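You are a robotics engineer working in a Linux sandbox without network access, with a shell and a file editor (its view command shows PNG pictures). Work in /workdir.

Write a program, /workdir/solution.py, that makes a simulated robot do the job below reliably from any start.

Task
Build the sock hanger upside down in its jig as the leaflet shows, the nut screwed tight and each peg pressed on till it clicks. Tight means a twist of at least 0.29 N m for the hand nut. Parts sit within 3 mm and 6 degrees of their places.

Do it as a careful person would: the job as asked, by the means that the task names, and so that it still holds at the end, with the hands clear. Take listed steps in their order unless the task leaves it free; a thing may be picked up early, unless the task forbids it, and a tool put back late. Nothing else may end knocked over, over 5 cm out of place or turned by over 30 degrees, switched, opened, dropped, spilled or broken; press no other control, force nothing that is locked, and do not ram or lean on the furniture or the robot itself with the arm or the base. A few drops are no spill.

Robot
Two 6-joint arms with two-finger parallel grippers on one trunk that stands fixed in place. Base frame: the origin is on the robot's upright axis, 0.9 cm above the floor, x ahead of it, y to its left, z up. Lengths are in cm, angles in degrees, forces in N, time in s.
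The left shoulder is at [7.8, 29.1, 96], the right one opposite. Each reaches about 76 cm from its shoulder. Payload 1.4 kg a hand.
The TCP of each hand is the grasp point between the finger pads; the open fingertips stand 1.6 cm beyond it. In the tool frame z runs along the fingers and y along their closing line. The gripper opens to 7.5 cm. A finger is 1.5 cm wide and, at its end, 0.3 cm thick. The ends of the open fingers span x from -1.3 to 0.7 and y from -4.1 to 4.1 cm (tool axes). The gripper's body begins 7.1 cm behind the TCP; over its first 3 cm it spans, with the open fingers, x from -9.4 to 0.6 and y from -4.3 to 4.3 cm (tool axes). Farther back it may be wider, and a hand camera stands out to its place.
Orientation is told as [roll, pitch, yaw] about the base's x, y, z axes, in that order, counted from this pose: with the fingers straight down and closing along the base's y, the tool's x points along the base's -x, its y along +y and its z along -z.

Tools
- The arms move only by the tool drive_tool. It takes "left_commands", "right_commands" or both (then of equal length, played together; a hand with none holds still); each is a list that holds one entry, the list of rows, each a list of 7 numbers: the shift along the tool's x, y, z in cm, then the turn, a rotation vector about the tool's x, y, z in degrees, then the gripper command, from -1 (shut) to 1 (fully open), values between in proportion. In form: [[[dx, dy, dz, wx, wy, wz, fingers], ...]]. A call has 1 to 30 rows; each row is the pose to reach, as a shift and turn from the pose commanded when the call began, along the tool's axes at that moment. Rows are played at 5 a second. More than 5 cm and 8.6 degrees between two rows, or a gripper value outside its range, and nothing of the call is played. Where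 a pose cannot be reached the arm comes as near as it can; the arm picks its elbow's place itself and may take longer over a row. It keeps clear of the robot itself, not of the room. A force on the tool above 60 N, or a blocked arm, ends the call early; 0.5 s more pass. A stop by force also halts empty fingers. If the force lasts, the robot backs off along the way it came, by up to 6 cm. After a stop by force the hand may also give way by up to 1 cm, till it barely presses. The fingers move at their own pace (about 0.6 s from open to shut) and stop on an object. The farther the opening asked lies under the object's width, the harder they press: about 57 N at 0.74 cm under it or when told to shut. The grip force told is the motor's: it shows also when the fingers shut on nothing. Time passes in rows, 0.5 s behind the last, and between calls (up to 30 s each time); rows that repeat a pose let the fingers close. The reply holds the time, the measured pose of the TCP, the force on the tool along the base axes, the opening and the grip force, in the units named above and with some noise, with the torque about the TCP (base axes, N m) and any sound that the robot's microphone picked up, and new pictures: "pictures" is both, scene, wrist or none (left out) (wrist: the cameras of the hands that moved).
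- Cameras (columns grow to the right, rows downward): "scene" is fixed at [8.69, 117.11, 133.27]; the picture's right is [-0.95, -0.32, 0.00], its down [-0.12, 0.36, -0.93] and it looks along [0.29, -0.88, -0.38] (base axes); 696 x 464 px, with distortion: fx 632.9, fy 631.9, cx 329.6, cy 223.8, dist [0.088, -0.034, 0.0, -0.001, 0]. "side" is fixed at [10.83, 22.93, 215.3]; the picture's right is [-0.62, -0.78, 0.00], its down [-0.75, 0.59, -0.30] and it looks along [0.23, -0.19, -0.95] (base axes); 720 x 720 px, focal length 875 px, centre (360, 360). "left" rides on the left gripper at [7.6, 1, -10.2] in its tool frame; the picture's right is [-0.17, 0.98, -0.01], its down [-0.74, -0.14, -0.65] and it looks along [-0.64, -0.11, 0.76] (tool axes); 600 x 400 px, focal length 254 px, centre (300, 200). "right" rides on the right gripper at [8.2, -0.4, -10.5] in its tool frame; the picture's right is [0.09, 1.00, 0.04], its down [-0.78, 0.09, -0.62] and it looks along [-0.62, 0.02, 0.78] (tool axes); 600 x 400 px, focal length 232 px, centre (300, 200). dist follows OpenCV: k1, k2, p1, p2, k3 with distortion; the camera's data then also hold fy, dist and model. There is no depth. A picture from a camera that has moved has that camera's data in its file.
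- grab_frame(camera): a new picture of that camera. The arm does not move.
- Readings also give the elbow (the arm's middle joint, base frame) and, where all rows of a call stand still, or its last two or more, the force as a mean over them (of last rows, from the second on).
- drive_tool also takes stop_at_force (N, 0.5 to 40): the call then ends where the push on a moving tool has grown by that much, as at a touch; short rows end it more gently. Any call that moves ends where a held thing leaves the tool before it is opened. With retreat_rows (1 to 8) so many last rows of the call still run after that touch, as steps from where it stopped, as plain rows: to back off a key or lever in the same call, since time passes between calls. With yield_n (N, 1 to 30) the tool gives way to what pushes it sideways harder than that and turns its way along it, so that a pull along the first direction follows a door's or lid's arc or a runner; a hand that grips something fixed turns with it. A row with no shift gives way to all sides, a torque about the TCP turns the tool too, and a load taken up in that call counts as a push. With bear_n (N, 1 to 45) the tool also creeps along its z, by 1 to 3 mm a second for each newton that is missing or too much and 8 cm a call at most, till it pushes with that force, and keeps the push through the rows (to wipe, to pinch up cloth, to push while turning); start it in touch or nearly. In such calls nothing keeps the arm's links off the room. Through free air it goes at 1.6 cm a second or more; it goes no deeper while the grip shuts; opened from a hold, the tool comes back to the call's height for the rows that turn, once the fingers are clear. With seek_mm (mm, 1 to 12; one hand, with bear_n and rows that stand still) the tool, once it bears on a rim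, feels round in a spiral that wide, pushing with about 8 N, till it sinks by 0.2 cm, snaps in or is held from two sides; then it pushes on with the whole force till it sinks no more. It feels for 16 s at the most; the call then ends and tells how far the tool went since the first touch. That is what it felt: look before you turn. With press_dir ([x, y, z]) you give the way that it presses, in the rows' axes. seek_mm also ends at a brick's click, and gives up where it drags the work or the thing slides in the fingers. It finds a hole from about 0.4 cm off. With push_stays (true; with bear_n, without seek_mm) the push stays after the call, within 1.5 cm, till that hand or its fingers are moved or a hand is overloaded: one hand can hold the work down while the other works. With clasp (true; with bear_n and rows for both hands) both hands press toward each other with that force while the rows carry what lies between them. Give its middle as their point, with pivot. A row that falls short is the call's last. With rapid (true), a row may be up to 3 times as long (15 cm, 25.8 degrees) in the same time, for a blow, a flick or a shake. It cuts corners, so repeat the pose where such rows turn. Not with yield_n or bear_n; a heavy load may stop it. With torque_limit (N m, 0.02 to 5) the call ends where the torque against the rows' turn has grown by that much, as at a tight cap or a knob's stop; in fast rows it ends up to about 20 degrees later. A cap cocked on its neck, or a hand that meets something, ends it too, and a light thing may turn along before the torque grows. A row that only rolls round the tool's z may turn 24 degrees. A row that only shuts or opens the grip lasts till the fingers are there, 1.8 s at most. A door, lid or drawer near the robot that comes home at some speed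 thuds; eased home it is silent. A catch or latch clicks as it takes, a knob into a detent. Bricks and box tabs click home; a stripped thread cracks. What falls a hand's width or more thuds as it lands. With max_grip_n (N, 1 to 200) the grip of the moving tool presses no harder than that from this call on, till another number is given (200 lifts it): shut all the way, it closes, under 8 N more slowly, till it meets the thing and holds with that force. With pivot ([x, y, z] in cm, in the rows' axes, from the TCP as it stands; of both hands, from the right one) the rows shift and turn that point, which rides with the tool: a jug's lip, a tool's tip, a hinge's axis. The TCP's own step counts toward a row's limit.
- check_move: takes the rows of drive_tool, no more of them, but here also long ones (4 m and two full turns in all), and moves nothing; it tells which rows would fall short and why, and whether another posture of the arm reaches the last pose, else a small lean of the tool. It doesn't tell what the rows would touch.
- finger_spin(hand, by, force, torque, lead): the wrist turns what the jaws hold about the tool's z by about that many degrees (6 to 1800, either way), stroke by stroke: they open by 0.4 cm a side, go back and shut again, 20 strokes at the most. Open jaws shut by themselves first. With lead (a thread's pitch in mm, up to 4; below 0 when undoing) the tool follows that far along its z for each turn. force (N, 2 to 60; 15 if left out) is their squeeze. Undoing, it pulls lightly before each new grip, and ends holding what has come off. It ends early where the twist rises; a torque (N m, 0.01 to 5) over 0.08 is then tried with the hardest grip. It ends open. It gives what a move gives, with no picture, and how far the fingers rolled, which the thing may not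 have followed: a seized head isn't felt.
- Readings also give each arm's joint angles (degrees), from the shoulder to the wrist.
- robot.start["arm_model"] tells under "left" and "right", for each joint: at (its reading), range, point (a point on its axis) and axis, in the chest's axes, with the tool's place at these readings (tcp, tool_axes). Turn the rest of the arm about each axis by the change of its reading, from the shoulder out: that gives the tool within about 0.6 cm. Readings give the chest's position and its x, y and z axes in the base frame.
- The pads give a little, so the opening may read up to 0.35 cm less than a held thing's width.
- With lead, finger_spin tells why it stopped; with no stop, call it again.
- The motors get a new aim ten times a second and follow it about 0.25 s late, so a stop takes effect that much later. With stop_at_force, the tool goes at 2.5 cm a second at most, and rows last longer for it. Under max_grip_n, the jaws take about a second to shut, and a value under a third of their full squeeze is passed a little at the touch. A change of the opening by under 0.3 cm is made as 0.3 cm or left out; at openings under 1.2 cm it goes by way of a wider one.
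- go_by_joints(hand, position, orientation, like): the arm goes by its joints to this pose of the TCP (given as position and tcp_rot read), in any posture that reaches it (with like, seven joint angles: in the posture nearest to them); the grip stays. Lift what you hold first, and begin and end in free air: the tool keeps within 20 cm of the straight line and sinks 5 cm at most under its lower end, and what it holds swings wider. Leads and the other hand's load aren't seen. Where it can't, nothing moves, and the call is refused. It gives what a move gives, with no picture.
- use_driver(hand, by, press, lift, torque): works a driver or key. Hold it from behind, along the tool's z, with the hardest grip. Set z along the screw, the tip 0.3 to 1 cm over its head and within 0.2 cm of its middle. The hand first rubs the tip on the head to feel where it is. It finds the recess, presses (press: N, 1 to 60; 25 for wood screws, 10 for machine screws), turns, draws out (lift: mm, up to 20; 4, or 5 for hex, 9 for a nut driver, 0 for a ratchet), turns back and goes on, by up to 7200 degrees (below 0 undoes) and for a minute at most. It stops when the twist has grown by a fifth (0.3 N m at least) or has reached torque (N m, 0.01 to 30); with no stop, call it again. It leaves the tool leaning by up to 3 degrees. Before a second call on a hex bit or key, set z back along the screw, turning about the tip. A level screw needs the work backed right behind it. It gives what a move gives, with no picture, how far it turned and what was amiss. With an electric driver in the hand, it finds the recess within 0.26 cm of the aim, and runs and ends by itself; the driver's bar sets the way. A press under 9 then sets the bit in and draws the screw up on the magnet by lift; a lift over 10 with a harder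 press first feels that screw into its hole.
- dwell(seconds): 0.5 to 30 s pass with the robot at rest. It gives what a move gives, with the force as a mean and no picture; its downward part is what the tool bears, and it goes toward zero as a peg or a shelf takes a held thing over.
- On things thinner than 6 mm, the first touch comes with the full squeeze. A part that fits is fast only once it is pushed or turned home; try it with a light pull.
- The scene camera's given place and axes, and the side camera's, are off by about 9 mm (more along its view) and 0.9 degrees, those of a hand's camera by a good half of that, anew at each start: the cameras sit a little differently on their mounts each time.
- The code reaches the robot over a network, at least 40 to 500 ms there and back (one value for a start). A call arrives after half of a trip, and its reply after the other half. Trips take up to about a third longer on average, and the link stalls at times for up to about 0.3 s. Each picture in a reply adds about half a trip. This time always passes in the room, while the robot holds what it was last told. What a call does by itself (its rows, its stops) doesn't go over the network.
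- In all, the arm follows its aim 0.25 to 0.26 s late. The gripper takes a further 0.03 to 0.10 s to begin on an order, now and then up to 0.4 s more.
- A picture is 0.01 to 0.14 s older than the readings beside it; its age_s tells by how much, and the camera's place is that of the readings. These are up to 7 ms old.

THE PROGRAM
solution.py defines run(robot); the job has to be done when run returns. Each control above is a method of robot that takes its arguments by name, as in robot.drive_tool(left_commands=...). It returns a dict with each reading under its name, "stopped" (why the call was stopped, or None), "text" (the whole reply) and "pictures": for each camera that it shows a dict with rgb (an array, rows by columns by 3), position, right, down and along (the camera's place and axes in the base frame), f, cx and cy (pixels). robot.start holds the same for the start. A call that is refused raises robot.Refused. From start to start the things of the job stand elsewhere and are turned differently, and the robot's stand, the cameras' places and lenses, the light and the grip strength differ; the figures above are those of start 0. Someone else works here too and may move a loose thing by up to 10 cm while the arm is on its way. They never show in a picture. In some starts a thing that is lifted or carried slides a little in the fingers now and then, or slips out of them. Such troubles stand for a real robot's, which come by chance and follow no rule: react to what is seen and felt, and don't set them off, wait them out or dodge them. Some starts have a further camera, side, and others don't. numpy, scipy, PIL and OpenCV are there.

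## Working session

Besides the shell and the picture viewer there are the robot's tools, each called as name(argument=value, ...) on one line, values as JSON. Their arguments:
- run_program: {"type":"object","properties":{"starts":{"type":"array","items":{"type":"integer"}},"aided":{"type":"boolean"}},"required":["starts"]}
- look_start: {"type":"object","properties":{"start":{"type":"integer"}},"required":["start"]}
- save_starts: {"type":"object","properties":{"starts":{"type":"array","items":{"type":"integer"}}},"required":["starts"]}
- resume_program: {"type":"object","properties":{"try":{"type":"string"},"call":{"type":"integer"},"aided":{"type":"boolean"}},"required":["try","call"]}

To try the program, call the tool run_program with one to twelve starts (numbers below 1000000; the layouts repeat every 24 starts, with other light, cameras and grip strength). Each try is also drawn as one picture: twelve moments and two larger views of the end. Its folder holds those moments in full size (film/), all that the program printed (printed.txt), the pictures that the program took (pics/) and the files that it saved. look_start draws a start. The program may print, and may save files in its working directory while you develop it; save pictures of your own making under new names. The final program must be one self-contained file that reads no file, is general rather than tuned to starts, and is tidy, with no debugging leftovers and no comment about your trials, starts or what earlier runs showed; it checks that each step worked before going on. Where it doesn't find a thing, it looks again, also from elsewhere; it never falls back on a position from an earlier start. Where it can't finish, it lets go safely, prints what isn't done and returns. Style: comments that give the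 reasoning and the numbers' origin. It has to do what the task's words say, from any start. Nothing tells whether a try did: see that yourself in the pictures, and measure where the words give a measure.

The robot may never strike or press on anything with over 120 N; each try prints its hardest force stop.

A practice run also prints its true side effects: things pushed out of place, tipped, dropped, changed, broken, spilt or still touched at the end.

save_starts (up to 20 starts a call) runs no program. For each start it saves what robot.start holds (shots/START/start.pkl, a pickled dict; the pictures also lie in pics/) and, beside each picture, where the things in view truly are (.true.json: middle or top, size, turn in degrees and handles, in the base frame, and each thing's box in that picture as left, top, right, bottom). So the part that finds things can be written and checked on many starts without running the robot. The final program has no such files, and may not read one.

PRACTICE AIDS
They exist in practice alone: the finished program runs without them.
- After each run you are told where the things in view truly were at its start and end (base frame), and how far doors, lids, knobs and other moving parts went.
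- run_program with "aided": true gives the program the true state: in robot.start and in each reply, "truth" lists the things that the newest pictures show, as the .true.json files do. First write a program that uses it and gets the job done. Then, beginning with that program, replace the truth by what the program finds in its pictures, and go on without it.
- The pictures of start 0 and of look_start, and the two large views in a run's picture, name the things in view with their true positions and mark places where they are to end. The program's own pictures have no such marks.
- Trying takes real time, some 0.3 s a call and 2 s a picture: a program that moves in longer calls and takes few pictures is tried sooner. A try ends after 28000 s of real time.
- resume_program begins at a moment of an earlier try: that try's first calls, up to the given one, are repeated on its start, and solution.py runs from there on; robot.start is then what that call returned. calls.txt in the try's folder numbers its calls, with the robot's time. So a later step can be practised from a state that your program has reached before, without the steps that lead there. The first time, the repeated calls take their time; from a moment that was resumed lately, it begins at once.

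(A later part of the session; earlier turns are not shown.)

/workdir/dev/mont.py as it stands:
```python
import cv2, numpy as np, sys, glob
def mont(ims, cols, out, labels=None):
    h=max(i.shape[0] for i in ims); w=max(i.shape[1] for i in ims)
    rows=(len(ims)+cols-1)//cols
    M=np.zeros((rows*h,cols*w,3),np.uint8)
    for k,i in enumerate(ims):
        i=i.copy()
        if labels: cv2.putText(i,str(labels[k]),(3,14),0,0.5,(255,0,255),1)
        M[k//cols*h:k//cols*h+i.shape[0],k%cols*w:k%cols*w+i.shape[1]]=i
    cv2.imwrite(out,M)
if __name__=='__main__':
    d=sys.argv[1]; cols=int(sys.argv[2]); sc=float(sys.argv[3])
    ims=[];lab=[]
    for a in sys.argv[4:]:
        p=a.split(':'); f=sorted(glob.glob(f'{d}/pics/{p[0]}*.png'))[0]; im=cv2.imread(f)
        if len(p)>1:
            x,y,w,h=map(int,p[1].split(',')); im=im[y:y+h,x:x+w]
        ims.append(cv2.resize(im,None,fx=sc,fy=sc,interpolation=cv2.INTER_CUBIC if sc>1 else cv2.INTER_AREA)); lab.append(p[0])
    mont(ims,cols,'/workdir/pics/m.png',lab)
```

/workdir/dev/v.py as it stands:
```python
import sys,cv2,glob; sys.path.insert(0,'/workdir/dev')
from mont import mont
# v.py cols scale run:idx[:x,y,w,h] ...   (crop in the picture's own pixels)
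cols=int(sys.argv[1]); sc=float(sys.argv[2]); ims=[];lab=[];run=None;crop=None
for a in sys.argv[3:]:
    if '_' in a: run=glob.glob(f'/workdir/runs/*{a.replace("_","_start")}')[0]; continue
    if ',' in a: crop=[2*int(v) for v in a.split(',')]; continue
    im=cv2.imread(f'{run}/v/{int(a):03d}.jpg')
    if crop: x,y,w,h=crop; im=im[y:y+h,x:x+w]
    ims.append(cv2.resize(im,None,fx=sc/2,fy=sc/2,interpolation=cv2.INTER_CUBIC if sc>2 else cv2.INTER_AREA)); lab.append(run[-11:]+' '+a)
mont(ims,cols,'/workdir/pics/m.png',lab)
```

run_program(starts=[61,62,65,66,72,73,74,75], aided=true)

```text
start 61: the program ran to its end; ended at 2322 s after 1244 calls; force stops 0; side effects: none; picture: runs/051_start61/film.png
truly, at the start (base frame, cm): hanger arm middle [41.4, 24.6, 75.5], turned -57.0 degrees; hanger arm middle [22.7, 19.9, 75.5], turned -42.0 degrees; hanger arm middle [31.1, 24.3, 75.5], turned -61.0 degrees; hanger arm middle [50.4, 34.0, 75.5], turned 91.0 degrees; clamp disc middle [58.4, 19.7, 74.9], turned -55.0 degrees; swivel peg middle [30.1, 0.1, 75.7], turned -147.0 degrees; swivel peg middle [76.3, -21.4, 75.2], turned 170.0 degrees; swivel peg middle [42.7, -19.0, 75.2], turned 146.0 degrees; swivel peg middle [39.6, -5.7, 76.2], turned 167.0 degrees; swivel peg middle [44.9, -27.3, 75.2], turned 54.0 degrees; swivel peg middle [59.5, -6.5, 76.2], turned -67.0 degrees; swivel peg middle [49.0, -35.4, 75.2], turned 132.0 degrees; swivel peg middle [39.2, -18.0, 75.2], turned -114.0 degrees; hand nut middle [62.9, -35.8, 75.8], turned -84.0 degrees; swivel peg middle [65.5, 0.2, 75.2], turned 41.0 degrees; hanger hub middle [47.0, 1.1, 80.6], turned -59.0 degrees
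truly, at the end (base frame, cm): hanger arm middle [55.9, -1.3, 83.5], turned -15.0 degrees; hanger arm middle [44.5, -7.7, 83.5], turned -107.0 degrees; hanger arm middle [49.6, 9.9, 83.5], turned 73.0 degrees; hanger arm middle [38.2, 3.6, 83.5], turned 164.0 degrees; clamp disc middle [47.0, 1.1, 84.0], turned -43.0 degrees; swivel peg middle [49.4, 9.1, 86.4], turned 122.0 degrees; swivel peg middle [32.3, 5.3, 86.3], turned -61.0 degrees; swivel peg middle [39.0, 3.4, 86.3], turned 135.0 degrees; swivel peg middle [61.8, -2.9, 86.4], turned 105.0 degrees; swivel peg middle [55.1, -1.1, 86.3], turned -124.0 degrees; swivel peg middle [42.6, -13.5, 86.4], turned -76.0 degrees; swivel peg middle [44.7, -6.9, 86.3], turned -78.0 degrees; swivel peg middle [51.4, 15.8, 86.4], turned -170.0 degrees; hand nut middle [47.0, 1.1, 85.8], turned -85.0 degrees; swivel peg middle [47.1, 1.1, 88.9], turned 54.0 degrees
The sock hanger is built: the nut is tight and every peg is home.

start 62: the program ran to its end; ended at 1639 s after 911 calls; force stops 1, the hardest at 70 N; side effects: none; picture: runs/051_start62/film.png
truly, at the start (base frame, cm): hanger arm middle [50.3, 15.5, 75.1], turned -133.0 degrees; hanger arm middle [65.2, 22.5, 75.1], turned 101.0 degrees; hanger arm middle [50.7, 34.6, 75.1], turned -19.0 degrees; hanger arm middle [30.6, 29.7, 75.1], turned -106.0 degrees; clamp disc middle [36.9, 21.4, 74.4], turned 124.0 degrees; swivel peg middle [27.5, -33.5, 75.6], turned 102.0 degrees; swivel peg middle [22.0, -31.1, 75.0], turned 100.0 degrees; swivel peg middle [19.3, -34.6, 74.7], turned -98.0 degrees; swivel peg middle [50.0, -5.2, 75.7], turned 4.0 degrees; swivel peg middle [29.9, -46.0, 74.7], turned 47.0 degrees; swivel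 peg middle [40.3, -17.0, 75.7], turned -10.0 degrees; swivel peg middle [20.4, -19.2, 74.7], turned 130.0 degrees; swivel peg middle [21.3, 0.3, 74.7], turned -111.0 degrees; hand nut middle [52.8, -19.3, 75.3], turned 47.0 degrees; swivel peg middle [43.4, -21.2, 74.7], turned -169.0 degrees; hanger hub middle [40.4, -3.7, 80.1], turned -101.0 degrees
truly, at the end (base frame, cm): hanger arm middle [48.0, 1.3, 83.0], turned 33.0 degrees; hanger arm middle [32.7, -8.5, 82.9], turned -149.0 degrees; hanger arm middle [45.7, -11.2, 83.0], turned -54.0 degrees; hanger arm middle [35.4, 3.9, 83.0], turned 124.0 degrees; clamp disc middle [40.4, -3.6, 83.5], turned 180.0 degrees; swivel peg middle [47.4, 0.9, 85.8], turned -177.0 degrees; swivel peg middle [27.5, -11.6, 85.8], turned 168.0 degrees; swivel peg middle [33.4, -8.1, 85.9], turned -145.0 degrees; swivel peg middle [49.2, -16.2, 85.9], turned -129.0 degrees; swivel peg middle [45.2, -10.6, 85.8], turned -131.0 degrees; swivel peg middle [53.1, 4.7, 85.8], turned -100.0 degrees; swivel peg middle [35.8, 3.2, 85.8], turned -161.0 degrees; swivel peg middle [31.9, 8.9, 85.8], turned -135.0 degrees; hand nut middle [40.4, -3.7, 85.2], turned -41.0 degrees; swivel peg middle [40.4, -3.7, 88.4], turned 151.0 degrees; pin board middle [31.9, -30.9, 74.8], turned -101.0 degrees
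The sock hanger is built: the nut is tight and every peg is home.

start 65: the program ran to its end; ended at 1364 s after 888 calls; force stops 0; side effects: none; picture: runs/051_start65/film.png
truly, at the start (base frame, cm): hanger arm middle [29.6, 26.5, 74.2], turned -96.0 degrees; hanger arm middle [32.1, 14.1, 74.2], turned 168.0 degrees; hanger arm middle [40.0, 34.4, 74.2], turned -99.0 degrees; hanger arm middle [51.9, 32.8, 74.2], turned -19.0 degrees; clamp disc middle [45.4, 19.3, 73.6], turned -41.0 degrees; swivel peg middle [61.4, -22.9, 73.9], turned -131.0 degrees; swivel peg middle [29.6, -23.0, 74.4], turned -77.0 degrees; swivel peg middle [36.6, -40.5, 73.9], turned -40.0 degrees; swivel peg middle [53.7, -22.9, 73.9], turned -2.0 degrees; swivel peg middle [31.2, -8.6, 74.9], turned -113.0 degrees; swivel peg middle [28.0, -31.9, 73.9], turned -120.0 degrees; swivel peg middle [47.0, -33.4, 74.8], turned 78.0 degrees; swivel peg middle [59.6, 0.3, 73.9], turned 159.0 degrees; hand nut middle [61.1, -11.5, 74.4], turned 37.0 degrees; swivel peg middle [42.3, -21.9, 74.8], turned 117.0 degrees; hanger hub middle [43.1, -3.1, 79.2], turned -90.0 degrees
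truly, at the end (base frame, cm): hanger arm middle [49.8, 3.3, 82.1], turned 43.0 degrees; hanger arm middle [36.6, 3.4, 82.1], turned 134.0 degrees; hanger arm middle [36.6, -9.6, 82.1], turned -135.0 degrees; hanger arm middle [49.8, -9.5, 82.1], turned -44.0 degrees; clamp disc middle [43.1, -3.2, 82.6], turned -15.0 degrees; swivel peg middle [37.2, 2.9, 84.9], turned 150.0 degrees; swivel peg middle [32.3, -13.9, 85.0], turned 30.0 degrees; swivel peg middle [49.2, -8.9, 84.9], turned -147.0 degrees; swivel peg middle [32.3, 7.8, 85.0], turned -106.0 degrees; swivel peg middle [37.2, -9.1, 84.9], turned -178.0 degrees; swivel peg middle [54.2, -13.7, 85.0], turned -76.0 degrees; swivel peg middle [49.2, 2.8, 84.9], turned -167.0 degrees; swivel peg middle [54.2, 7.5, 85.0], turned 89.0 degrees; hand nut middle [43.1, -3.1, 84.3], turned -126.0 degrees; swivel peg middle [43.1, -3.1, 87.5], turned -90.0 degrees; pin board middle [39.3, -27.8, 74.0], turned -89.0 degrees
The sock hanger is built: the nut is tight and every peg is home.

start 66: the program ran to its end; ended at 1702 s after 918 calls; force stops 0; side effects: hanger hub was pushed out of place; picture: runs/051_start66/film.png
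truly, at the start (base frame, cm): hanger arm middle [37.2, 28.9, 74.3], turned -153.0 degrees; hanger arm middle [40.4, 8.8, 74.3], turned 177.0 degrees; hanger arm middle [68.7, 6.5, 74.3], turned 63.0 degrees; hanger arm middle [43.2, 24.4, 74.3], turned 12.0 degrees; clamp disc middle [64.2, 28.6, 73.7], turned -133.0 degrees; swivel peg middle [48.7, -15.5, 74.9], turned 65.0 degrees; swivel peg middle [30.6, 4.8, 74.0], turned 95.0 degrees; swivel peg middle [65.9, -21.4, 74.0], turned 145.0 degrees; swivel peg middle [42.5, -3.2, 74.9], turned -106.0 degrees; swivel peg middle [36.1, -16.3, 74.0], turned 36.0 degrees; swivel peg middle [54.0, -50.9, 74.0], turned -164.0 degrees; swivel peg middle [55.4, -17.8, 74.6], turned -81.0 degrees; swivel peg middle [38.1, -6.9, 74.0], turned -162.0 degrees; hand nut middle [59.8, -2.3, 75.4], turned -33.0 degrees; swivel peg middle [69.5, -35.4, 74.0], turned 16.0 degrees; hanger hub middle [52.0, -4.8, 79.0], turned -80.0 degrees
truly, at the end (base frame, cm): hanger arm middle [41.9, -6.9, 77.3], turned 30.0 degrees; hanger arm middle [27.8, -15.3, 82.1], turned -148.0 degrees; hanger arm middle [31.4, -3.7, 82.6], turned 115.0 degrees; hanger arm middle [38.4, -18.3, 76.8], turned -63.0 degrees; clamp disc middle [35.0, -11.1, 80.2], turned -175.0 degrees; swivel peg middle [39.2, -18.2, 79.4], turned -121.0 degrees; swivel peg middle [42.6, -24.0, 77.2], turned 160.0 degrees; swivel peg middle [32.8, -4.8, 84.8], turned 115.0 degrees; swivel peg middle [40.2, 32.4, 74.0], turned 1.0 degrees; swivel peg middle [42.4, -7.7, 79.9], turned 101.0 degrees; swivel peg middle [54.0, -50.9, 74.0], turned -164.0 degrees; swivel peg middle [29.5, -15.4, 84.3], turned -107.0 degrees; swivel peg middle [38.1, -6.9, 74.0], turned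 -162.0 degrees; hand nut middle [35.7, -11.4, 81.7], turned 49.0 degrees; swivel peg middle [69.5, -35.4, 74.0], turned 16.0 degrees
Stopped (the hanger has left its jig). Not fixed in place: 4 blue peg(s), 1 red peg(s).
Traceback (most recent call last):
  File "solution.py", line 2758, in run
    job.build()
    ~~~~~~~~~^^
  File "solution.py", line 2740, in build
    self.persist(self.fill, material)
    ~~~~~~~~~~~~^^^^^^^^^^^^^^^^^^^^^
  File "solution.py", line 2729, in persist
    if step(*arguments):
       ~~~~^^^^^^^^^^^^
  File "solution.py", line 2692, in fill
    self.find_hanger()
    ~~~~~~~~~~~~~~~~^^
  File "solution.py", line 2687, in find_hanger
    raise Mishap("the hanger has left its jig")
<run_path>.Mishap: the hanger has left its jig

start 72: the program ran to its end; ended at 1659 s after 947 calls; force stops 0; side effects: none; picture: runs/051_start72/film.png
truly, at the start (base frame, cm): hanger arm middle [39.3, 27.4, 74.2], turned -47.0 degrees; hanger arm middle [51.4, 42.1, 74.2], turned -179.0 degrees; hanger arm middle [33.2, 12.1, 74.2], turned -73.0 degrees; hanger arm middle [55.2, 35.7, 74.2], turned 12.0 degrees; clamp disc middle [51.4, 25.2, 73.5], turned 0.0 degrees; swivel peg middle [40.5, -18.7, 73.9], turned 146.0 degrees; swivel peg middle [57.8, -9.8, 73.9], turned -135.0 degrees; swivel peg middle [40.0, -7.2, 74.7], turned -171.0 degrees; swivel peg middle [60.0, 6.3, 74.8], turned 89.0 degrees; swivel peg middle [59.2, 12.0, 74.8], turned -151.0 degrees; swivel peg middle [48.1, -3.0, 74.8], turned 61.0 degrees; swivel peg middle [49.9, -38.1, 73.9], turned -145.0 degrees; swivel peg middle [65.9, -28.2, 73.9], turned -114.0 degrees; hand nut middle [36.3, -21.0, 74.4], turned -131.0 degrees; swivel peg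 middle [39.2, -11.8, 73.9], turned -96.0 degrees; hanger hub middle [51.3, 6.7, 79.1], turned -82.0 degrees
truly, at the end (base frame, cm): hanger arm middle [58.3, 1.2, 81.9], turned -39.0 degrees; hanger arm middle [46.0, -0.4, 81.9], turned -127.0 degrees; hanger arm middle [44.3, 12.0, 81.9], turned 143.0 degrees; hanger arm middle [56.7, 13.8, 81.9], turned 53.0 degrees; clamp disc middle [51.3, 6.7, 82.4], turned 87.0 degrees; swivel peg middle [57.7, 1.6, 84.7], turned -142.0 degrees; swivel peg middle [42.3, -5.2, 84.7], turned -66.0 degrees; swivel peg middle [56.2, 13.1, 84.7], turned 142.0 degrees; swivel peg middle [60.3, 18.5, 84.7], turned 141.0 degrees; swivel peg middle [46.4, 0.2, 84.7], turned -142.0 degrees; swivel peg middle [63.0, -2.6, 84.7], turned -159.0 degrees; swivel peg middle [44.9, 11.6, 84.7], turned -172.0 degrees; swivel peg middle [39.5, 15.6, 84.7], turned 173.0 degrees; hand nut middle [51.3, 6.7, 84.1], turned -125.0 degrees; swivel peg middle [51.3, 6.6, 87.1], turned -172.0 degrees
The sock hanger is built: the nut is tight and every peg is home.

start 73: the program ran to its end; ended at 1843 s after 1020 calls; force stops 0; side effects: none; picture: runs/051_start73/film.png
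truly, at the start (base frame, cm): hanger arm middle [47.1, 7.4, 75.4], turned -170.0 degrees; hanger arm middle [66.1, 11.6, 75.4], turned 134.0 degrees; hanger arm middle [38.2, 17.1, 75.4], turned -74.0 degrees; hanger arm middle [64.8, 21.1, 75.4], turned 15.0 degrees; clamp disc middle [46.2, 17.2, 74.8], turned 146.0 degrees; swivel peg middle [52.9, -38.6, 76.0], turned -130.0 degrees; swivel peg middle [34.6, -40.3, 75.1], turned 57.0 degrees; swivel peg middle [63.2, -38.9, 75.1], turned 106.0 degrees; swivel peg middle [50.9, -54.4, 75.1], turned 52.0 degrees; swivel peg middle [52.5, -18.6, 76.1], turned -133.0 degrees; swivel peg middle [43.3, -49.7, 75.1], turned 167.0 degrees; swivel peg middle [42.4, -32.3, 76.0], turned 163.0 degrees; swivel peg middle [34.4, -51.3, 75.1], turned 88.0 degrees; hand nut middle [34.2, -25.4, 75.7], turned -96.0 degrees; swivel peg middle [60.1, -29.9, 75.1], turned -86.0 degrees; pin board middle [47.8, -35.7, 75.2], turned -85.0 degrees
truly, at the end (base frame, cm): hanger arm middle [43.8, -16.1, 83.6], turned -133.0 degrees; hanger arm middle [43.4, -2.8, 83.6], turned 137.0 degrees; hanger arm middle [57.0, -15.8, 83.6], turned -44.0 degrees; hanger arm middle [56.7, -2.5, 83.6], turned 46.0 degrees; clamp disc middle [50.2, -9.2, 84.1], turned 158.0 degrees; swivel peg middle [56.2, -3.1, 86.5], turned -162.0 degrees; swivel peg middle [61.5, -20.2, 86.5], turned -174.0 degrees; swivel peg middle [44.0, -3.4, 86.5], turned 138.0 degrees; swivel peg middle [38.9, 1.5, 86.5], turned -164.0 degrees; swivel peg middle [44.4, -15.5, 86.5], turned 122.0 degrees; swivel peg middle [39.5, -20.6, 86.5], turned -103.0 degrees; swivel peg middle [56.4, -15.2, 86.5], turned -91.0 degrees; swivel peg middle [61.1, 2.0, 86.5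], turned 176.0 degrees; hand nut middle [50.2, -9.3, 85.9], turned 51.0 degrees; swivel peg middle [50.3, -9.2, 89.1], turned -179.0 degrees; pin board middle [47.8, -35.7, 75.2], turned -85.0 degrees
The sock hanger is built: the nut is tight and every peg is home.

start 74: the program ran to its end; ended at 1553 s after 963 calls; force stops 0; side effects: none; picture: runs/051_start74/film.png
truly, at the start (base frame, cm): hanger arm middle [56.2, 8.6, 75.4], turned -97.0 degrees; hanger arm middle [23.4, 19.0, 75.4], turned -70.0 degrees; hanger arm middle [42.6, 24.7, 75.4], turned -167.0 degrees; hanger arm middle [36.9, 19.2, 75.4], turned -163.0 degrees; clamp disc middle [30.3, 26.6, 74.8], turned -9.0 degrees; swivel peg middle [39.8, -6.6, 76.1], turned -179.0 degrees; swivel peg middle [41.3, 13.0, 76.1], turned 177.0 degrees; swivel peg middle [29.1, -1.4, 76.1], turned -69.0 degrees; swivel peg middle [54.6, -25.3, 75.1], turned -11.0 degrees; swivel peg middle [38.3, -38.6, 75.1], turned 133.0 degrees; swivel peg middle [58.0, -33.8, 75.1], turned 7.0 degrees; swivel peg middle [46.4, -6.8, 76.1], turned -40.0 degrees; swivel peg middle [55.7, -11.5, 75.1], turned 15.0 degrees; hand nut middle [57.0, -2.4, 75.7], turned -128.0 degrees; swivel peg middle [23.7, 5.1, 75.1], turned -114.0 degrees; hanger hub middle [40.7, 3.3, 80.2], turned -85.0 degrees
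truly, at the end (base frame, cm): hanger arm middle [34.0, 8.8, 82.8], turned 140.0 degrees; hanger arm middle [47.4, -2.2, 82.8], turned -39.0 degrees; hanger arm middle [35.0, -3.2, 82.8], turned -132.0 degrees; hanger arm middle [46.1, 10.0, 82.8], turned 51.0 degrees; clamp disc middle [40.7, 3.3, 83.3], turned -34.0 degrees; swivel peg middle [45.7, 9.4, 85.6], turned 82.0 degrees; swivel peg middle [51.8, -5.8, 85.6], turned 80.0 degrees; swivel peg middle [34.6, 8.4, 85.5], turned 144.0 degrees; swivel peg middle [29.6, 12.5, 85.6], turned -102.0 degrees; swivel peg middle [46.8, -1.7, 85.5], turned -68.0 degrees; swivel peg middle [49.7, 14.4, 85.5], turned 141.0 degrees; swivel peg middle [35.5, -2.6, 85.5], turned -57.0 degrees; swivel peg middle [31.1, -7.4, 85.6], turned -56.0 degrees; hand nut middle [40.6, 3.3, 85.0], turned -150.0 degrees; swivel peg middle [40.6, 3.3, 87.9], turned 114.0 degrees; pin board middle [39.2, -24.0, 75.2], turned -85.0 degrees
The sock hanger is built: the nut is tight and every peg is home.

start 75: the program ran to its end; ended at 1430 s after 830 calls; force stops 0; side effects: none; picture: runs/051_start75/film.png
truly, at the start (base frame, cm): hanger arm middle [31.9, 18.1, 75.6], turned -89.0 degrees; hanger arm middle [41.1, 18.1, 75.6], turned 93.0 degrees; hanger arm middle [27.2, 2.9, 75.6], turned -84.0 degrees; hanger arm middle [38.6, 3.4, 75.6], turned 167.0 degrees; clamp disc middle [61.9, 6.8, 75.0], turned 38.0 degrees; swivel peg middle [38.9, -26.2, 75.8], turned -81.0 degrees; swivel peg middle [58.4, -43.1, 75.3], turned 177.0 degrees; swivel peg middle [51.5, -36.0, 75.7], turned 0.0 degrees; swivel peg middle [64.4, -17.0, 75.3], turned 169.0 degrees; swivel peg middle [64.0, -12.8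, 75.3], turned 7.0 degrees; swivel peg middle [52.9, -52.0, 75.3], turned -111.0 degrees; swivel peg middle [29.8, -27.2, 75.3], turned 75.0 degrees; swivel peg middle [36.1, -33.0, 76.2], turned -38.0 degrees; hand nut middle [66.4, -32.5, 75.9], turned 64.0 degrees; swivel peg middle [32.5, -37.6, 75.3], turned 174.0 degrees; hanger hub middle [45.4, -12.1, 80.4], turned -87.0 degrees
truly, at the end (base frame, cm): hanger arm middle [39.1, -6.3, 83.1], turned 138.0 degrees; hanger arm middle [51.8, -17.9, 83.1], turned -43.0 degrees; hanger arm middle [39.5, -18.3, 83.1], turned -134.0 degrees; hanger arm middle [51.2, -5.7, 83.1], turned 48.0 degrees; clamp disc middle [45.4, -12.1, 83.5], turned 8.0 degrees; swivel peg middle [51.3, -17.4, 85.8], turned -135.0 degrees; swivel peg middle [35.5, -22.4, 85.8], turned -73.0 degrees; swivel peg middle [39.6, -6.8, 85.8], turned 155.0 degrees; swivel peg middle [34.8, -2.5, 85.8], turned 128.0 degrees; swivel peg middle [50.7, -6.3, 85.8], turned 109.0 degrees; swivel peg middle [55.0, -1.4, 85.8], turned 169.0 degrees; swivel peg middle [40.0, -17.8, 85.8], turned -133.0 degrees; swivel peg middle [56.1, -21.8, 85.8], turned -149.0 degrees; hand nut middle [45.4, -12.1, 85.2], turned 40.0 degrees; swivel peg middle [45.3, -12.1, 88.2], turned 5.0 degrees; pin board middle [41.6, -40.6, 75.4], turned -96.0 degrees
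The sock hanger is built: the nut is tight and every peg is home.
```

```bash
cd /workdir && python dev/brief.py 051 66 | cut -c1-260
```

```text
 108 STOCK 0.951 
 108 CLEAR? teal [68.36 5.99 73.54] None None
 108 v201  RAKE? teal [68.37 6. 73.29] [('l', -6.2, array([-4.3, 7.4]), 2), ('r', |
 108 v201  teal l x-4.2 y180 t-24 s0/0 (37,28) c1.8 relay |
 134 v204  RAKE? teal [68.39 5.99 73.29] [('l', -7.4, array([-5.2, 9.1]), None)] |T
 215 CLEAR? teal [63.1 9.32 73.35] 7.2 7.2
 215 CLEAR? dark [59.49 -3.06 74.14] None None
 215 v218  RAKE? dark [59.5 -3.07 74.1 ] [('l', -7.1, array([-6.6, 5.5]), 2), ('r |
 215 v218  teal l x-4.2 y180 t-24 s0/0 (52,36) c1.9 relay |
 234 v221  RAKE? dark [59.5 -3.07 74.1 ] [('l', -8.9, array([-8. , 6.7]), None)] |
 314 v232  RAKE? dark [53.84 0.09 74.27] [('l', -7.1, array([-8. , 6.7]), None)] |T
 381 CLEAR? dark [50.85 0.71 74.33] 1.2 0.6
 381 v242  dark l x0.0 y0 t44 s285/0 (51,1) c7.6 relay |T
 411 CLEAR? yellow [ 33.61 -17.85 74.26] 6.7 1.1
 411 v247  yellow r x2.9 y0 t34 s0/0 (34,-18) c10.1 relay |T
 441 CLEAR? yellow [ 47.08 -18.13 74.94] 3.4 3.3
 441 v252  yellow r x2.7 y-90 t0 s0/0 (47,-18) c14.9 relay |T
 471 CLEAR? blue [42.56 -1.49 75.27] 5.4 0.9
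 471 v257  blue l x2.9 y0 t24 s0/0 (43,-1) c9.3 relay |T
 511 v262  teal l x-2.4 y0 t44 s0/0 (43,24) c1.7 seat |hllwC
 563 v273  teal l x-2.4 y0 t0 s0/0 (52,36) c10.4 relay |T
 587 v278  teal r x-2.4 y0 t44 s0/0 (40,24) c1.7 seat |hlllC
 652 v297  teal r x-2.4 y180 t34 s0/0 (40,8) c2.4 seat |hlC
 685 v308  teal l x3.6 y180 t44 s20/0 (63,9) c16.1 relay |T
 717 v313  teal l x-2.4 y180 t34 s0/0 (53,33) c1.7 seat |hlC
 744 v322  orange l x0.0 y0 t44 s30/0 (64,28) c1.7 seat |hlwC
 779 v332  dark l x0.0 y0 t44 s210/0 (53,16) c1.4 seat |hlC
 814 v341  TIGHTEN right (0, 0.4, 0, 42) 103 -44 |oooooooooooooooooT
1270 v359  yellow r x2.9 y180 t44 s0/0 (42,-25) c2.0 seat |hls(22)C
1315 v369  yellow l x2.9 y0 t-12 s0/0 (34,16) c1.3 seat |hlspC
1368 v381  PRESS left (0, 1.5, 0, 34) -9 -51 |(20)
1390 v383  yellow r x2.9 y180 t24 s0/0 (55,-16) c1.8 seat |hls(28)C
1446 v393  yellow r x2.9 y180 t44 s10/0 (68,-23) c3.3 seat |hls(22)C
1498 v403  blue r x2.9 y0 t-12 s0/0 (31,2) c1.4 seat |hhhlUs-hhhlhhhlhhhlhhhlhhhlU !the peg did not find its pin
```

```bash
cd /workdir && for s in 61 62 65 72 73 74 75; do echo == $s; python dev/brief.py 051 $s | awk -F'|' 'length($2)>22 || /!/ || /RAKE/' | cut -c1-240; done; grep -c "CATCH UP" runs/051*/dbg.txt
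```

```text
== 61
 140 v207  RAKE? blue [ 75.93 -21. 74.17] [('r', -10.6, array([-1.5, -8.5]), None |
 167 v209  RAKE? blue [ 74.91 -30.16 74.18] [('r', -8.3, array([-4.3, -7.4]), Non |
 189 v212  RAKE? blue [ 74.91 -30.13 74.21] [('r', -9.9, array([-8. , -6.7]), Non |T
 290 v232  RAKE? red [65.29 0.35 74.25] [('l', -6.4, array([-1.8, 10.3]), 1), ('r |
 316 v235  RAKE? red [65.25 0.39 74.27] [('l', -7.6, array([-1.8, 10.3]), None)] |
 355 v241  RAKE? red [61.73 6.37 75.1 ] [('l', -7.1, array([-1.5, 8.5]), None)] |T
1828 v436  blue r x2.9 y180 t44 s0/0 (67,-44) c1.2 seat |hlUhlUhls-Uhls-UUs-hlUs-hlUU !the peg did not find its pin
== 62
1059 v323  yellow r x2.6 y180 t12 s-10/-15 (20,-32) c20.1 relay | !the right arm stopped: out of reach
1086 v325  yellow r x2.6 y180 t0 s-20/-15 (20,-32) c21.9 relay | !the right arm stopped: stopped in row 13 (right hand): the for
== 65
 918 v325  blue r x2.9 y0 t-12 s0/0 (26,-30) c1.8 seat |hhls-UhlUhlUhlUhlUhlUU !the peg did not find its pin
1039 v371  blue r x2.9 y0 t-24 s0/0 (43,-46) c1.3 seat |hls-Uhls-Uhls-UhlUhls-Us(20)C
== 72
  68 v197  RAKE? yellow [58.6 11.93 74.24] [('l', -1.9, array([-7.3, 0. ]), 2), ( |
  94 v200  RAKE? yellow [58.62 11.95 74.24] [('l', -3.3, array([-5.4, 0. ]), None |T
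 231 v221  RAKE? blue [59.74 6.53 74.14] [('l', -3.7, array([-4.3, 7.4]), 2), ('r |
 259 v224  RAKE? blue [59.74 6.54 74.15] [('l', -5.4, array([-4.3, 7.4]), None)] |
 295 v231  RAKE? blue [56.83 12.17 74.14] [('l', -8.4, array([-6.6, 5.5]), None)] |T
 450 v268  teal l x-2.4 y180 t12 s0/0 (32,16) c1.8 seat | !the arm is not where it was
1366 v392  blue r x2.9 y0 t-12 s0/0 (52,-42) c1.1 seat |hlhhlUhlUhlhlUhlUU !the peg did not find its pin
== 73
  96 v201  red r x2.7 y90 t34 s0/0 (60,-27) c13.4 relay | !the peg is not where it was
== 74
== 75
 107 v203  teal l x-2.4 y0 t44 s0/0 (32,18) c1.5 seat | !the arm is not where it was
 767 v275  yellow l x2.9 y0 t-24 s0/0 (47,10) c2.3 seat |h !the peg sits oddly in the fingers
runs/051_start61/dbg.txt:26
runs/051_start62/dbg.txt:1
runs/051_start65/dbg.txt:7
runs/051_start66/dbg.txt:4
runs/051_start72/dbg.txt:6
runs/051_start73/dbg.txt:6
runs/051_start74/dbg.txt:2
runs/051_start75/dbg.txt:9
```

```bash
cd /workdir && cat dev/span.sh; dev/span.sh 051 66 1498 1560 | cut -c1-210 | grep -v "pulse want" | head -150
```

```text
#!/bin/bash
# span.sh RUN START T0 T1 [all] : log between two clock times
awk -v a=$3 -v b=$4 '/^   \. t/{t=substr($2,2)+0} t>=a && t<=b' /workdir/runs/*$1_start$2/dbg.txt | grep -v "pulse want\|^      " | ( [ -n "$5" ] && cat || grep -v "^     line\|line_up\|travel<\|^SAVED" ) | sed 's/TRUE-est/T/; s/  */ /g; s/\[ /[/g; s/ yaw [-0-9.\/]*//; s/<thread<mount//' | cut -c1-190
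 . t1498.0 r move<let_go [44.68 -0.02 88.54] lag [0. -2.1 -0.8 1.6 0.3 -0.8] F [0.2, 0.0, -3.9] gap 2.3 
 CONFIRM 0.72/0.89 0.54/0.65 shift 0.31 T [0.26 0.3 0.14] tilt 2/0 foot [81.8, 87.0]
PICK peg blue right (2.85, -0.47, 0, -12) (0, 0) [30.75 2.27 74.33] cost 1.4 seat
 . t1505.3 r move<settle [30.42 4.57 76.82] lag [0.3 1.8 0.1 -0.8 1.2 0.9] F [0.6, -0.8, 3.0] gap 2.8 
 . t1507.2 r move<pick [30.41 4.63 75.16] lag [0.4 1.3 1. -1.2 1.2 -0.9] F [0.2, 1.4, 2.9] gap 2.8 
 . t1508.5 r pulse<settle<pick [30.4 4.61 75.18] lag [0. -0.4 -0.2 0.3 0.4 0. ] F [0.3, 1.5, -1.1] gap 2.83 
 . t1509.6 r pulse<settle<pick [30.29 4.61 75.16] lag [-0.1 -0.2 -0.3 0.3 -0.2 -0.1] F [4.2, 6.9, -0.7] gap 2.8 
 . t1511.0 r pulse<settle<pick [30.2 4.6 75.14] lag [-0.1 -0.3 -0.3 0.1 -0.3 0. ] F [1.0, 3.9, -1.3] gap 2.8 
 . t1512.1 r pulse<settle<pick [30.1 4.58 75.19] lag [-0.2 -0.2 -0.4 0.2 -0.1 -0. ] F [2.7, 6.2, -0.4] gap 2.8 
 at grasp err [-0.08 -0.13 -0.25] T [0.41 0.19 -0.22] tilt 93/92 foot [73.1, 74.9]
 . t1513.6 r grip<shut<pick [30.09 4.56 75.19] lag [-0.2 -0.1 -0.5 0.3 -0.1 0.1] F [4.1, 9.2, 0.2] gap 1.01 
 . t1514.9 r move<pick [30.01 4.48 78.62] lag [-0.1 -1.4 -2.2 2.4 -0. -1.1] F [-0.3, -0.4, -3.5] gap 1.01 
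 lifted gap 1.01 T [0.29 0.29 -0.16] tilt 93/92 foot [76.5, 78.3]
 . t1524.5 r move<landings [62.42 -14.53 85.48] lag [0.5 1.2 -1. -1.6 1.2 -0.8] F [-8.0, -2.5, 4.4] gap 1.01 
 hover [0.11 -0.39 1.11] T [0.48 0.62 0.09] tilt 0/1 foot [83.0, 88.1]
 . t1525.8 r move<landings [62.46 -14.74 85.62] lag [0.5 -1.9 0.8 -1.2 -0.9 1.1] F [8.1, 0.6, -4.3] gap 1.01 
 hover [0.1 -0.46 1.19] T [0.4 0.61 0.11] tilt 0/1 foot [83.0, 88.2]
 . t1527.2 r move<landings [62.34 -14.5 85.6 ] lag [0.3 -1.9 0.9 -1.5 1.3 0.9] F [8.2, 2.4, -5.2] gap 1.01 
 hover [0.06 -0.22 1.3 ] T [0.45 0.6 0.11] tilt 1/2 foot [83.1, 88.3]
 . t1529.9 r land<landings<plug [62.24 -14.37 85.02] lag [-0. 1.7 -0.2 1.7 -0.3 0.1] F [-5.5, -0.3, 4.6] gap 1.01 
 . t1532.0 r sink<push<landings [62.32 -14.29 84.94] lag [-0.1 2.2 -0. 3.2 -0.1 0. ] F [-5.5, -0.7, 5.8] gap 1.01 
 land [-0.04 0.13 0.8 ] want [0. 0. 0.87] T [0.37 0.68 0.13] tilt 2/3 foot [82.6, 87.8]
 . t1535.1 r sink<push<plug [62.21 -14.08 84.27] lag [-0.1 4.3 1.6 10.9 -0.4 0.2] F [-5.8, -0.9, 11.6] gap 1.01 
 CATCH UP 0.85 262 [0.72 0.99 -0.02 0.55 -0.91 3.59 -0. ]
 . t1536.7 r relax<clings<stuck [62.33 -14.17 84.55] lag [-0.1 0.3 -0.2 0.6 0. 0.3] F [-1.4, 1.0, 1.8] gap 1.01 
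 . t1537.6 r jog<lift<clings [62.39 -14.26 84.77] lag [-0.1 -1.9 -0.2 0.1 -0.2 0.2] F [4.5, 1.0, -5.5] gap 1.01 
 . t1538.5 r jog<clings<stuck [62.44 -14.62 84.73] lag [-1.4 -0.2 -0.2 0.1 -1. -0. ] F [-0.9, 3.1, -0.2] gap 1.01 
 CATCH UP 0.42 291 [0.13 -0.26 0.44 0.74 -0.96 -2.8 -0. ]
 drag [-1.01 -1.38 -0.07] 0.76
 pull [0.22 0.03 0.58] T [0.38 0.86 0.17] tilt 3/3 foot [82.2, 87.5] BASE TRUE-est [-0.49 -0.41 0.07] tilt 0/3 yaw -35.0/-34 foot [80.7, 82.7]
 . t1540.5 r move<stuck [62.33 -14.26 84.8 ] lag [0.4 -2.3 -0.1 2.4 -2.2 -0.2] F [3.5, -1.3, -5.9] gap 1.01 
 sink [-0.84 -1.1 0.65] T [0.42 0.61 0.02] tilt 2/3 foot [82.2, 87.5]
 . t1542.0 r click<pressed<stuck [62.19 -14.3 84.33] lag [-0. 3.3 2.5 11.8 -0. -0. ] F [2.2, -0.3, 8.0] gap 1.01 
 press 9 [2.2, -0.3, 8.0] [-0.14 -0.04 -0.48] False
 . t1542.9 r click<pressed<stuck [62.14 -14.34 84.19] lag [0. 3.8 2.7 13. -0.2 -0. ] F [0.3, 0.3, 10.2] gap 1.01 
 press 10 [0.3, 0.3, 10.2] [-0.19 -0.07 -0.61] False
 . t1543.8 r click<pressed<stuck [62.12 -14.34 84.06] lag [-0. 4.1 3. 14.9 -0.1 -0. ] F [0.4, 0.1, 11.0] gap 1.01 
 press 11 [0.4, 0.1, 11.0] [-0.21 -0.08 -0.74] False
 . t1544.8 r click<pressed<stuck [62.11 -14.36 84.04] lag [0. 4.7 3.4 16.7 -0.2 -0. ] F [0.4, 0.6, 11.3] gap 1.01 
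 press 13 [0.4, 0.6, 11.3] [-0.22 -0.1 -0.76] False
 . t1545.7 r click<pressed<stuck [62.07 -14.3 83.92] lag [-0.1 5.2 3.9 18.7 -0.2 -0. ] F [0.7, -0.7, 12.6] gap 1.01 
 press 14 [0.7, -0.7, 12.6] [-0.26 -0.04 -0.88] False
 . t1546.6 r click<pressed<stuck [61.88 -14.34 83.61] lag [-0.1 5.8 4. 21.2 -0.3 -0. ] F [1.2, 0.9, 14.3] gap 1.01 
 press 16 [1.2, 0.9, 14.3] [-0.45 -0.08 -1.19] False
 . t1547.5 r click<pressed<stuck [61.85 -14.38 83.46] lag [0. 6.6 4.6 23.6 -0.4 0. ] F [-0.2, 0.0, 15.9] gap 1.01 
 press 18 [-0.2, 0.0, 15.9] [-0.48 -0.12 -1.34] False
 . t1549.4 r relax<pressed<stuck [62.21 -14.4 84.4 ] lag [-0.1 0.7 0.2 0.8 -0. 0.6] F [-1.3, -1.3, 2.0] gap 1.01 
 unpressed [-1.15 -0.55 0.08] T [0.53 0.5 0.38] tilt 2/3 foot [82.1, 87.4]
 . t1551.1 r move<landings [62.05 -14.31 84.97] lag [-0.1 -3.1 1. 1.8 0.4 0.3] F [10.5, 3.3, -9.3] gap 1.01 
 . t1552.5 r move<landings [62.5 -13.99 84.77] lag [0.4 1.7 -2.5 -2. -2. 0.8] F [-14.0, -5.3, 6.2] gap 1.01 
 hover [-0.96 -0.41 0.19] T [0.39 0.53 0.27] tilt 2/3 foot [82.1, 87.4]
 . t1553.8 r move<landings [62.47 -13.87 84.47] lag [0.3 1.4 -2.4 -2.3 -1.8 -1.3] F [-11.5, -3.4, 4.9] gap 1.01 
 hover [-0.93 -0.39 0.19] T [0.39 0.51 0.26] tilt 2/3 foot [82.1, 87.4]
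 . t1555.1 r move<landings [62.54 -13.84 84.56] lag [0.3 0.8 -2.5 -2.3 -1.8 -1. ] F [-11.6, -4.2, 3.2] gap 1.01 
 hover [-0.93 -0.4 0.21] T [0.44 0.56 0.23] tilt 2/2 foot [82.2, 87.4]
```

```bash
cd /workdir && grep -h "CATCH UP" runs/051*/dbg.txt | awk '$3>0.8 && $4>100' | wc -l; grep "CATCH UP" runs/051*/dbg.txt | awk '$4>0.8 && $5>100' | sed 's/runs.051_//; s/.dbg.txt//; s/  */ /g'; awk '/^   \. t/{t=substr($2,2)+0} t>=1524 && t<=1541' runs/051_start66/dbg.txt | grep "^      v\|CATCH\|  land\|pull\|hover" | grep -v "yellow\|disc\|nut" | sed 's/  */ /g' | cut -c1-120
```

```text
13
start61: CATCH UP 0.82 204 [-0.04 -0.02 -0.07 0.17 -0.07 -0.66 -0. ]
start65: CATCH UP 0.93 372 [ 0.54 0.17 0.25 1.31 -1.27 -1.03 -0. ]
start65: CATCH UP 0.84 452 [ 0.45 0.09 -0.18 -0.09 -0.3 3.23 0. ]
start66: CATCH UP 0.88 183 [-0.13 0.11 -0.23 0.36 0.37 0.61 -0. ]
start66: CATCH UP 0.85 262 [ 0.72 0.99 -0.02 0.55 -0.91 3.59 -0. ]
start72: CATCH UP 0.94 298 [ 0.63 -0.41 -0. -0.14 -0.33 -1.28 -0. ]
start72: CATCH UP 0.83 339 [ 1.11 0.41 0.25 1.34 -1.25 0.89 -0. ]
start73: CATCH UP 0.95 402 [ 0.8 0.09 0.09 1.34 -0.95 -0.48 -0. ]
start73: CATCH UP 0.88 390 [-0.24 -0.15 -0.66 0.47 1.38 -1.85 0. ]
start73: CATCH UP 0.91 515 [ 0.52 0.03 0.59 -1.05 -1.67 0.74 -0. ]
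start73: CATCH UP 0.96 391 [ 0.55 0.08 0.02 -1.41 -0.56 0.84 -0. ]
start74: CATCH UP 0.93 378 [-0.05 0.49 -0.15 0.52 -0.83 0.99 -0. ]
start75: CATCH UP 0.87 152 [-0.1 0.39 0.05 -0.23 -0.03 -1.83 -0. ]
 v412 peg blue sup 0.67 out 120 shown 0.48 sur 0.7 [ 0.03 0.02 0.01 0.45 0.08 0.55 -0. ]
 v412 arm teal sup 0.87 out 317 shown 0.53 sur 1.8 [ 0.04 0.11 0.07 0.44 -0.25 0.14 -0. ]
 v412 arm teal sup 0.87 out 317 shown 0.53 sur 1.8 [ 0.04 0.11 0.07 0.44 -0.25 0.14 -0. ]
 hover [ 0.11 -0.39 1.11] TRUE-est [0.48 0.62 0.09] tilt 0/1 yaw -156.0/24 foot [83.0, 88.1]
 v413 peg blue sup 0.68 out 128 shown 0.51 sur 0.2 [ 0.01 0.01 0.01 0.01 0. 0.09 -0. ]
 v413 arm teal sup 0.85 out 325 shown 0.55 sur 2.3 [ 0.11 -0.03 0.14 0.34 -0.33 -0.29 -0. ]
 v413 arm teal sup 0.85 out 325 shown 0.55 sur 2.3 [ 0.11 -0.03 0.14 0.34 -0.33 -0.29 -0. ]
 v413 arm teal sup 0.42 out 22 shown 0.12 sur 1.3 [ 0. -0.01 -0.05 -0.2 0.12 -0.06 0. ]
 hover [ 0.1 -0.46 1.19] TRUE-est [0.4 0.61 0.11] tilt 0/1 yaw -157.0/23 foot [83.0, 88.2]
 v414 peg blue sup 0.72 out 134 shown 0.53 sur 0.2 [ 0.02 0.01 0.01 0.05 -0.12 0.02 -0. ]
 v414 arm teal sup 0.94 out 321 shown 0.53 sur 1.1 [ 0.02 0.02 0.02 0.22 -0.09 -0.11 -0. ]
 v414 arm teal sup 0.94 out 321 shown 0.53 sur 1.1 [ 0.02 0.02 0.02 0.22 -0.09 -0.11 -0. ]
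 v414 arm teal sup 0.36 out 17 shown 0.10 sur 0.4 [-0.03 -0.01 -0.01 -0.03 -0. 0.15 -0. ]
 hover [ 0.06 -0.22 1.3 ] TRUE-est [0.45 0.6 0.11] tilt 1/2 yaw -156.0/24 foot [83.1, 88.3]
 v415 peg blue sup 0.73 out 120 shown 0.49 sur 0.4 [ 0.02 0.01 0.01 0.04 0.09 0.27 -0. ]
 v415 arm teal sup 0.61 out 329 shown 0.55 sur 4.1 [ 0.1 -0.12 -0.08 0.4 0.21 0.46 0. ]
 v415 arm teal sup 0.61 out 329 shown 0.55 sur 4.1 [ 0.1 -0.12 -0.08 0.4 0.21 0.46 0. ]
 v415 arm teal sup 0.23 out 33 shown 0.18 sur 0.1 [ 0.01 0. 0. 0.01 0.02 -0.05 0. ]
 land [-0.04 0.13 0.8 ] want [0. 0. 0.87] TRUE-est [0.37 0.68 0.13] tilt 2/3 yaw -155.0/25 foot [82.6, 87.8]
 v416 peg blue sup 0.87 out 83 shown 0.31 sur 0.2 [ 0. 0.01 0. -0.04 0.05 0.12 -0. ]
 v416 arm teal sup 0.30 out 311 shown 0.52 sur 4.8 [-0.03 0.14 -0.26 0.15 0.43 0.9 -0. ]
 v416 arm teal sup 0.83 out 292 shown 0.52 sur 3.7 [ 0.79 0.49 -0.12 0.87 -0.36 2.16 -0. ]
 v416 arm teal sup 0.88 out 289 shown 0.51 sur 4.0 [ 0.81 0.51 -0.12 0.92 -0.48 1.82 -0. ]
 v416 arm teal sup 0.88 out 289 shown 0.51 sur 4.0 [ 0.81 0.51 -0.12 0.93 -0.49 1.78 -0. ]
 v416 arm teal sup 0.88 out 289 shown 0.51 sur 4.0 [ 0.81 0.51 -0.12 0.93 -0.49 1.77 -0. ]
 v416 arm teal sup 0.88 out 288 shown 0.51 sur 4.0 [ 0.8 0.51 -0.12 0.93 -0.48 1.78 -0. ]
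 v416 arm teal sup 0.88 out 288 shown 0.51 sur 4.0 [ 0.81 0.51 -0.12 0.93 -0.49 1.77 -0. ]
 v416 arm teal sup 0.88 out 288 shown 0.51 sur 4.0 [ 0.81 0.51 -0.12 0.93 -0.5 1.76 -0. ]
 v416 arm teal sup 0.85 out 262 shown 0.46 sur 4.0 [ 0.75 0.94 -0.03 0.57 -0.91 3.5 -0. ]
 v416 arm teal sup 0.85 out 262 shown 0.46 sur 4.0 [ 0.72 0.99 -0.02 0.55 -0.91 3.59 -0. ]
 CATCH UP 0.85 262 [ 0.72 0.99 -0.02 0.55 -0.91 3.59 -0. ]
 v416 hub white sup 0.00 out 17 shown 0.01 sur 0.0 [-0.02 -0.01 0.07 0.05 0.1 0.01 -0. ]
 v416 arm teal sup 0.85 out 267 shown 0.47 sur 2.3 [ 0.32 0.21 0.08 0.5 -0.46 0.36 -0. ]
 v417 peg blue sup 0.68 out 129 shown 0.52 sur 0.4 [ 0.02 0.01 0.02 0.06 -0.03 0.24 -0. ]
 v417 arm teal sup 0.43 out 286 shown 0.53 sur 6.0 [ 0.19 -0.14 0.47 0.25 -0.75 -1.41 -0. ]
 v417 arm teal sup 0.64 out 346 shown 0.63 sur 4.5 [ 0.28 -0.83 0.34 1.23 -0.65 -4.66 -0. ]
 v417 arm teal sup 0.64 out 346 shown 0.63 sur 4.5 [ 0.33 -0.83 0.35 1.13 -0.73 -4.25 -0. ]
 v417 arm teal sup 0.43 out 290 shown 0.54 sur 3.6 [ 0.13 -0.27 0.43 0.79 -0.97 -2.84 -0. ]
 v417 arm teal sup 0.43 out 294 shown 0.55 sur 3.6 [ 0.15 -0.28 0.43 0.79 -0.99 -2.79 -0. ]
 v417 arm teal sup 0.43 out 290 shown 0.54 sur 3.6 [ 0.14 -0.28 0.43 0.8 -0.99 -2.84 -0. ]
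 v417 arm teal sup 0.43 out 290 shown 0.54 sur 3.6 [ 0.1 -0.27 0.43 0.83 -0.9 -3.07 -0. ]
 v417 arm teal sup 0.42 out 291 shown 0.54 sur 3.5 [ 0.12 -0.29 0.43 0.79 -0.92 -2.93 -0. ]
 v417 arm teal sup 0.42 out 291 shown 0.54 sur 3.5 [ 0.13 -0.26 0.44 0.74 -0.96 -2.8 -0. ]
 v417 arm teal sup 0.42 out 290 shown 0.54 sur 3.6 [ 0.11 -0.29 0.43 0.85 -0.91 -3.16 -0. ]
 CATCH UP 0.42 291 [ 0.13 -0.26 0.44 0.74 -0.96 -2.8 -0. ]
 v417 arm teal sup 0.43 out 286 shown 0.53 sur 6.0 [ 0.19 -0.14 0.47 0.25 -0.75 -1.41 -0. ]
 v417 arm teal sup 0.50 out 33 shown 0.18 sur 4.3 [-0.02 -0.23 -0.23 -0.3 0.78 -2.28 0. ]
 v418 arm teal sup 0.76 out 353 shown 0.61 sur 3.1 [-0.46 -0.86 0.13 4.57 -2.55 -5.97 0. ]
 pull [0.22 0.03 0.58] TRUE-est [0.38 0.86 0.17] tilt 3/3 yaw -154.0/26 foot [82.2, 87.5] BASE TRUE-est [-0.49 -0.41 0.0
```

```bash
cd /workdir && python dev/v.py 2 0.7 051_66 414 416 417 419
```

```text
(no output)
```

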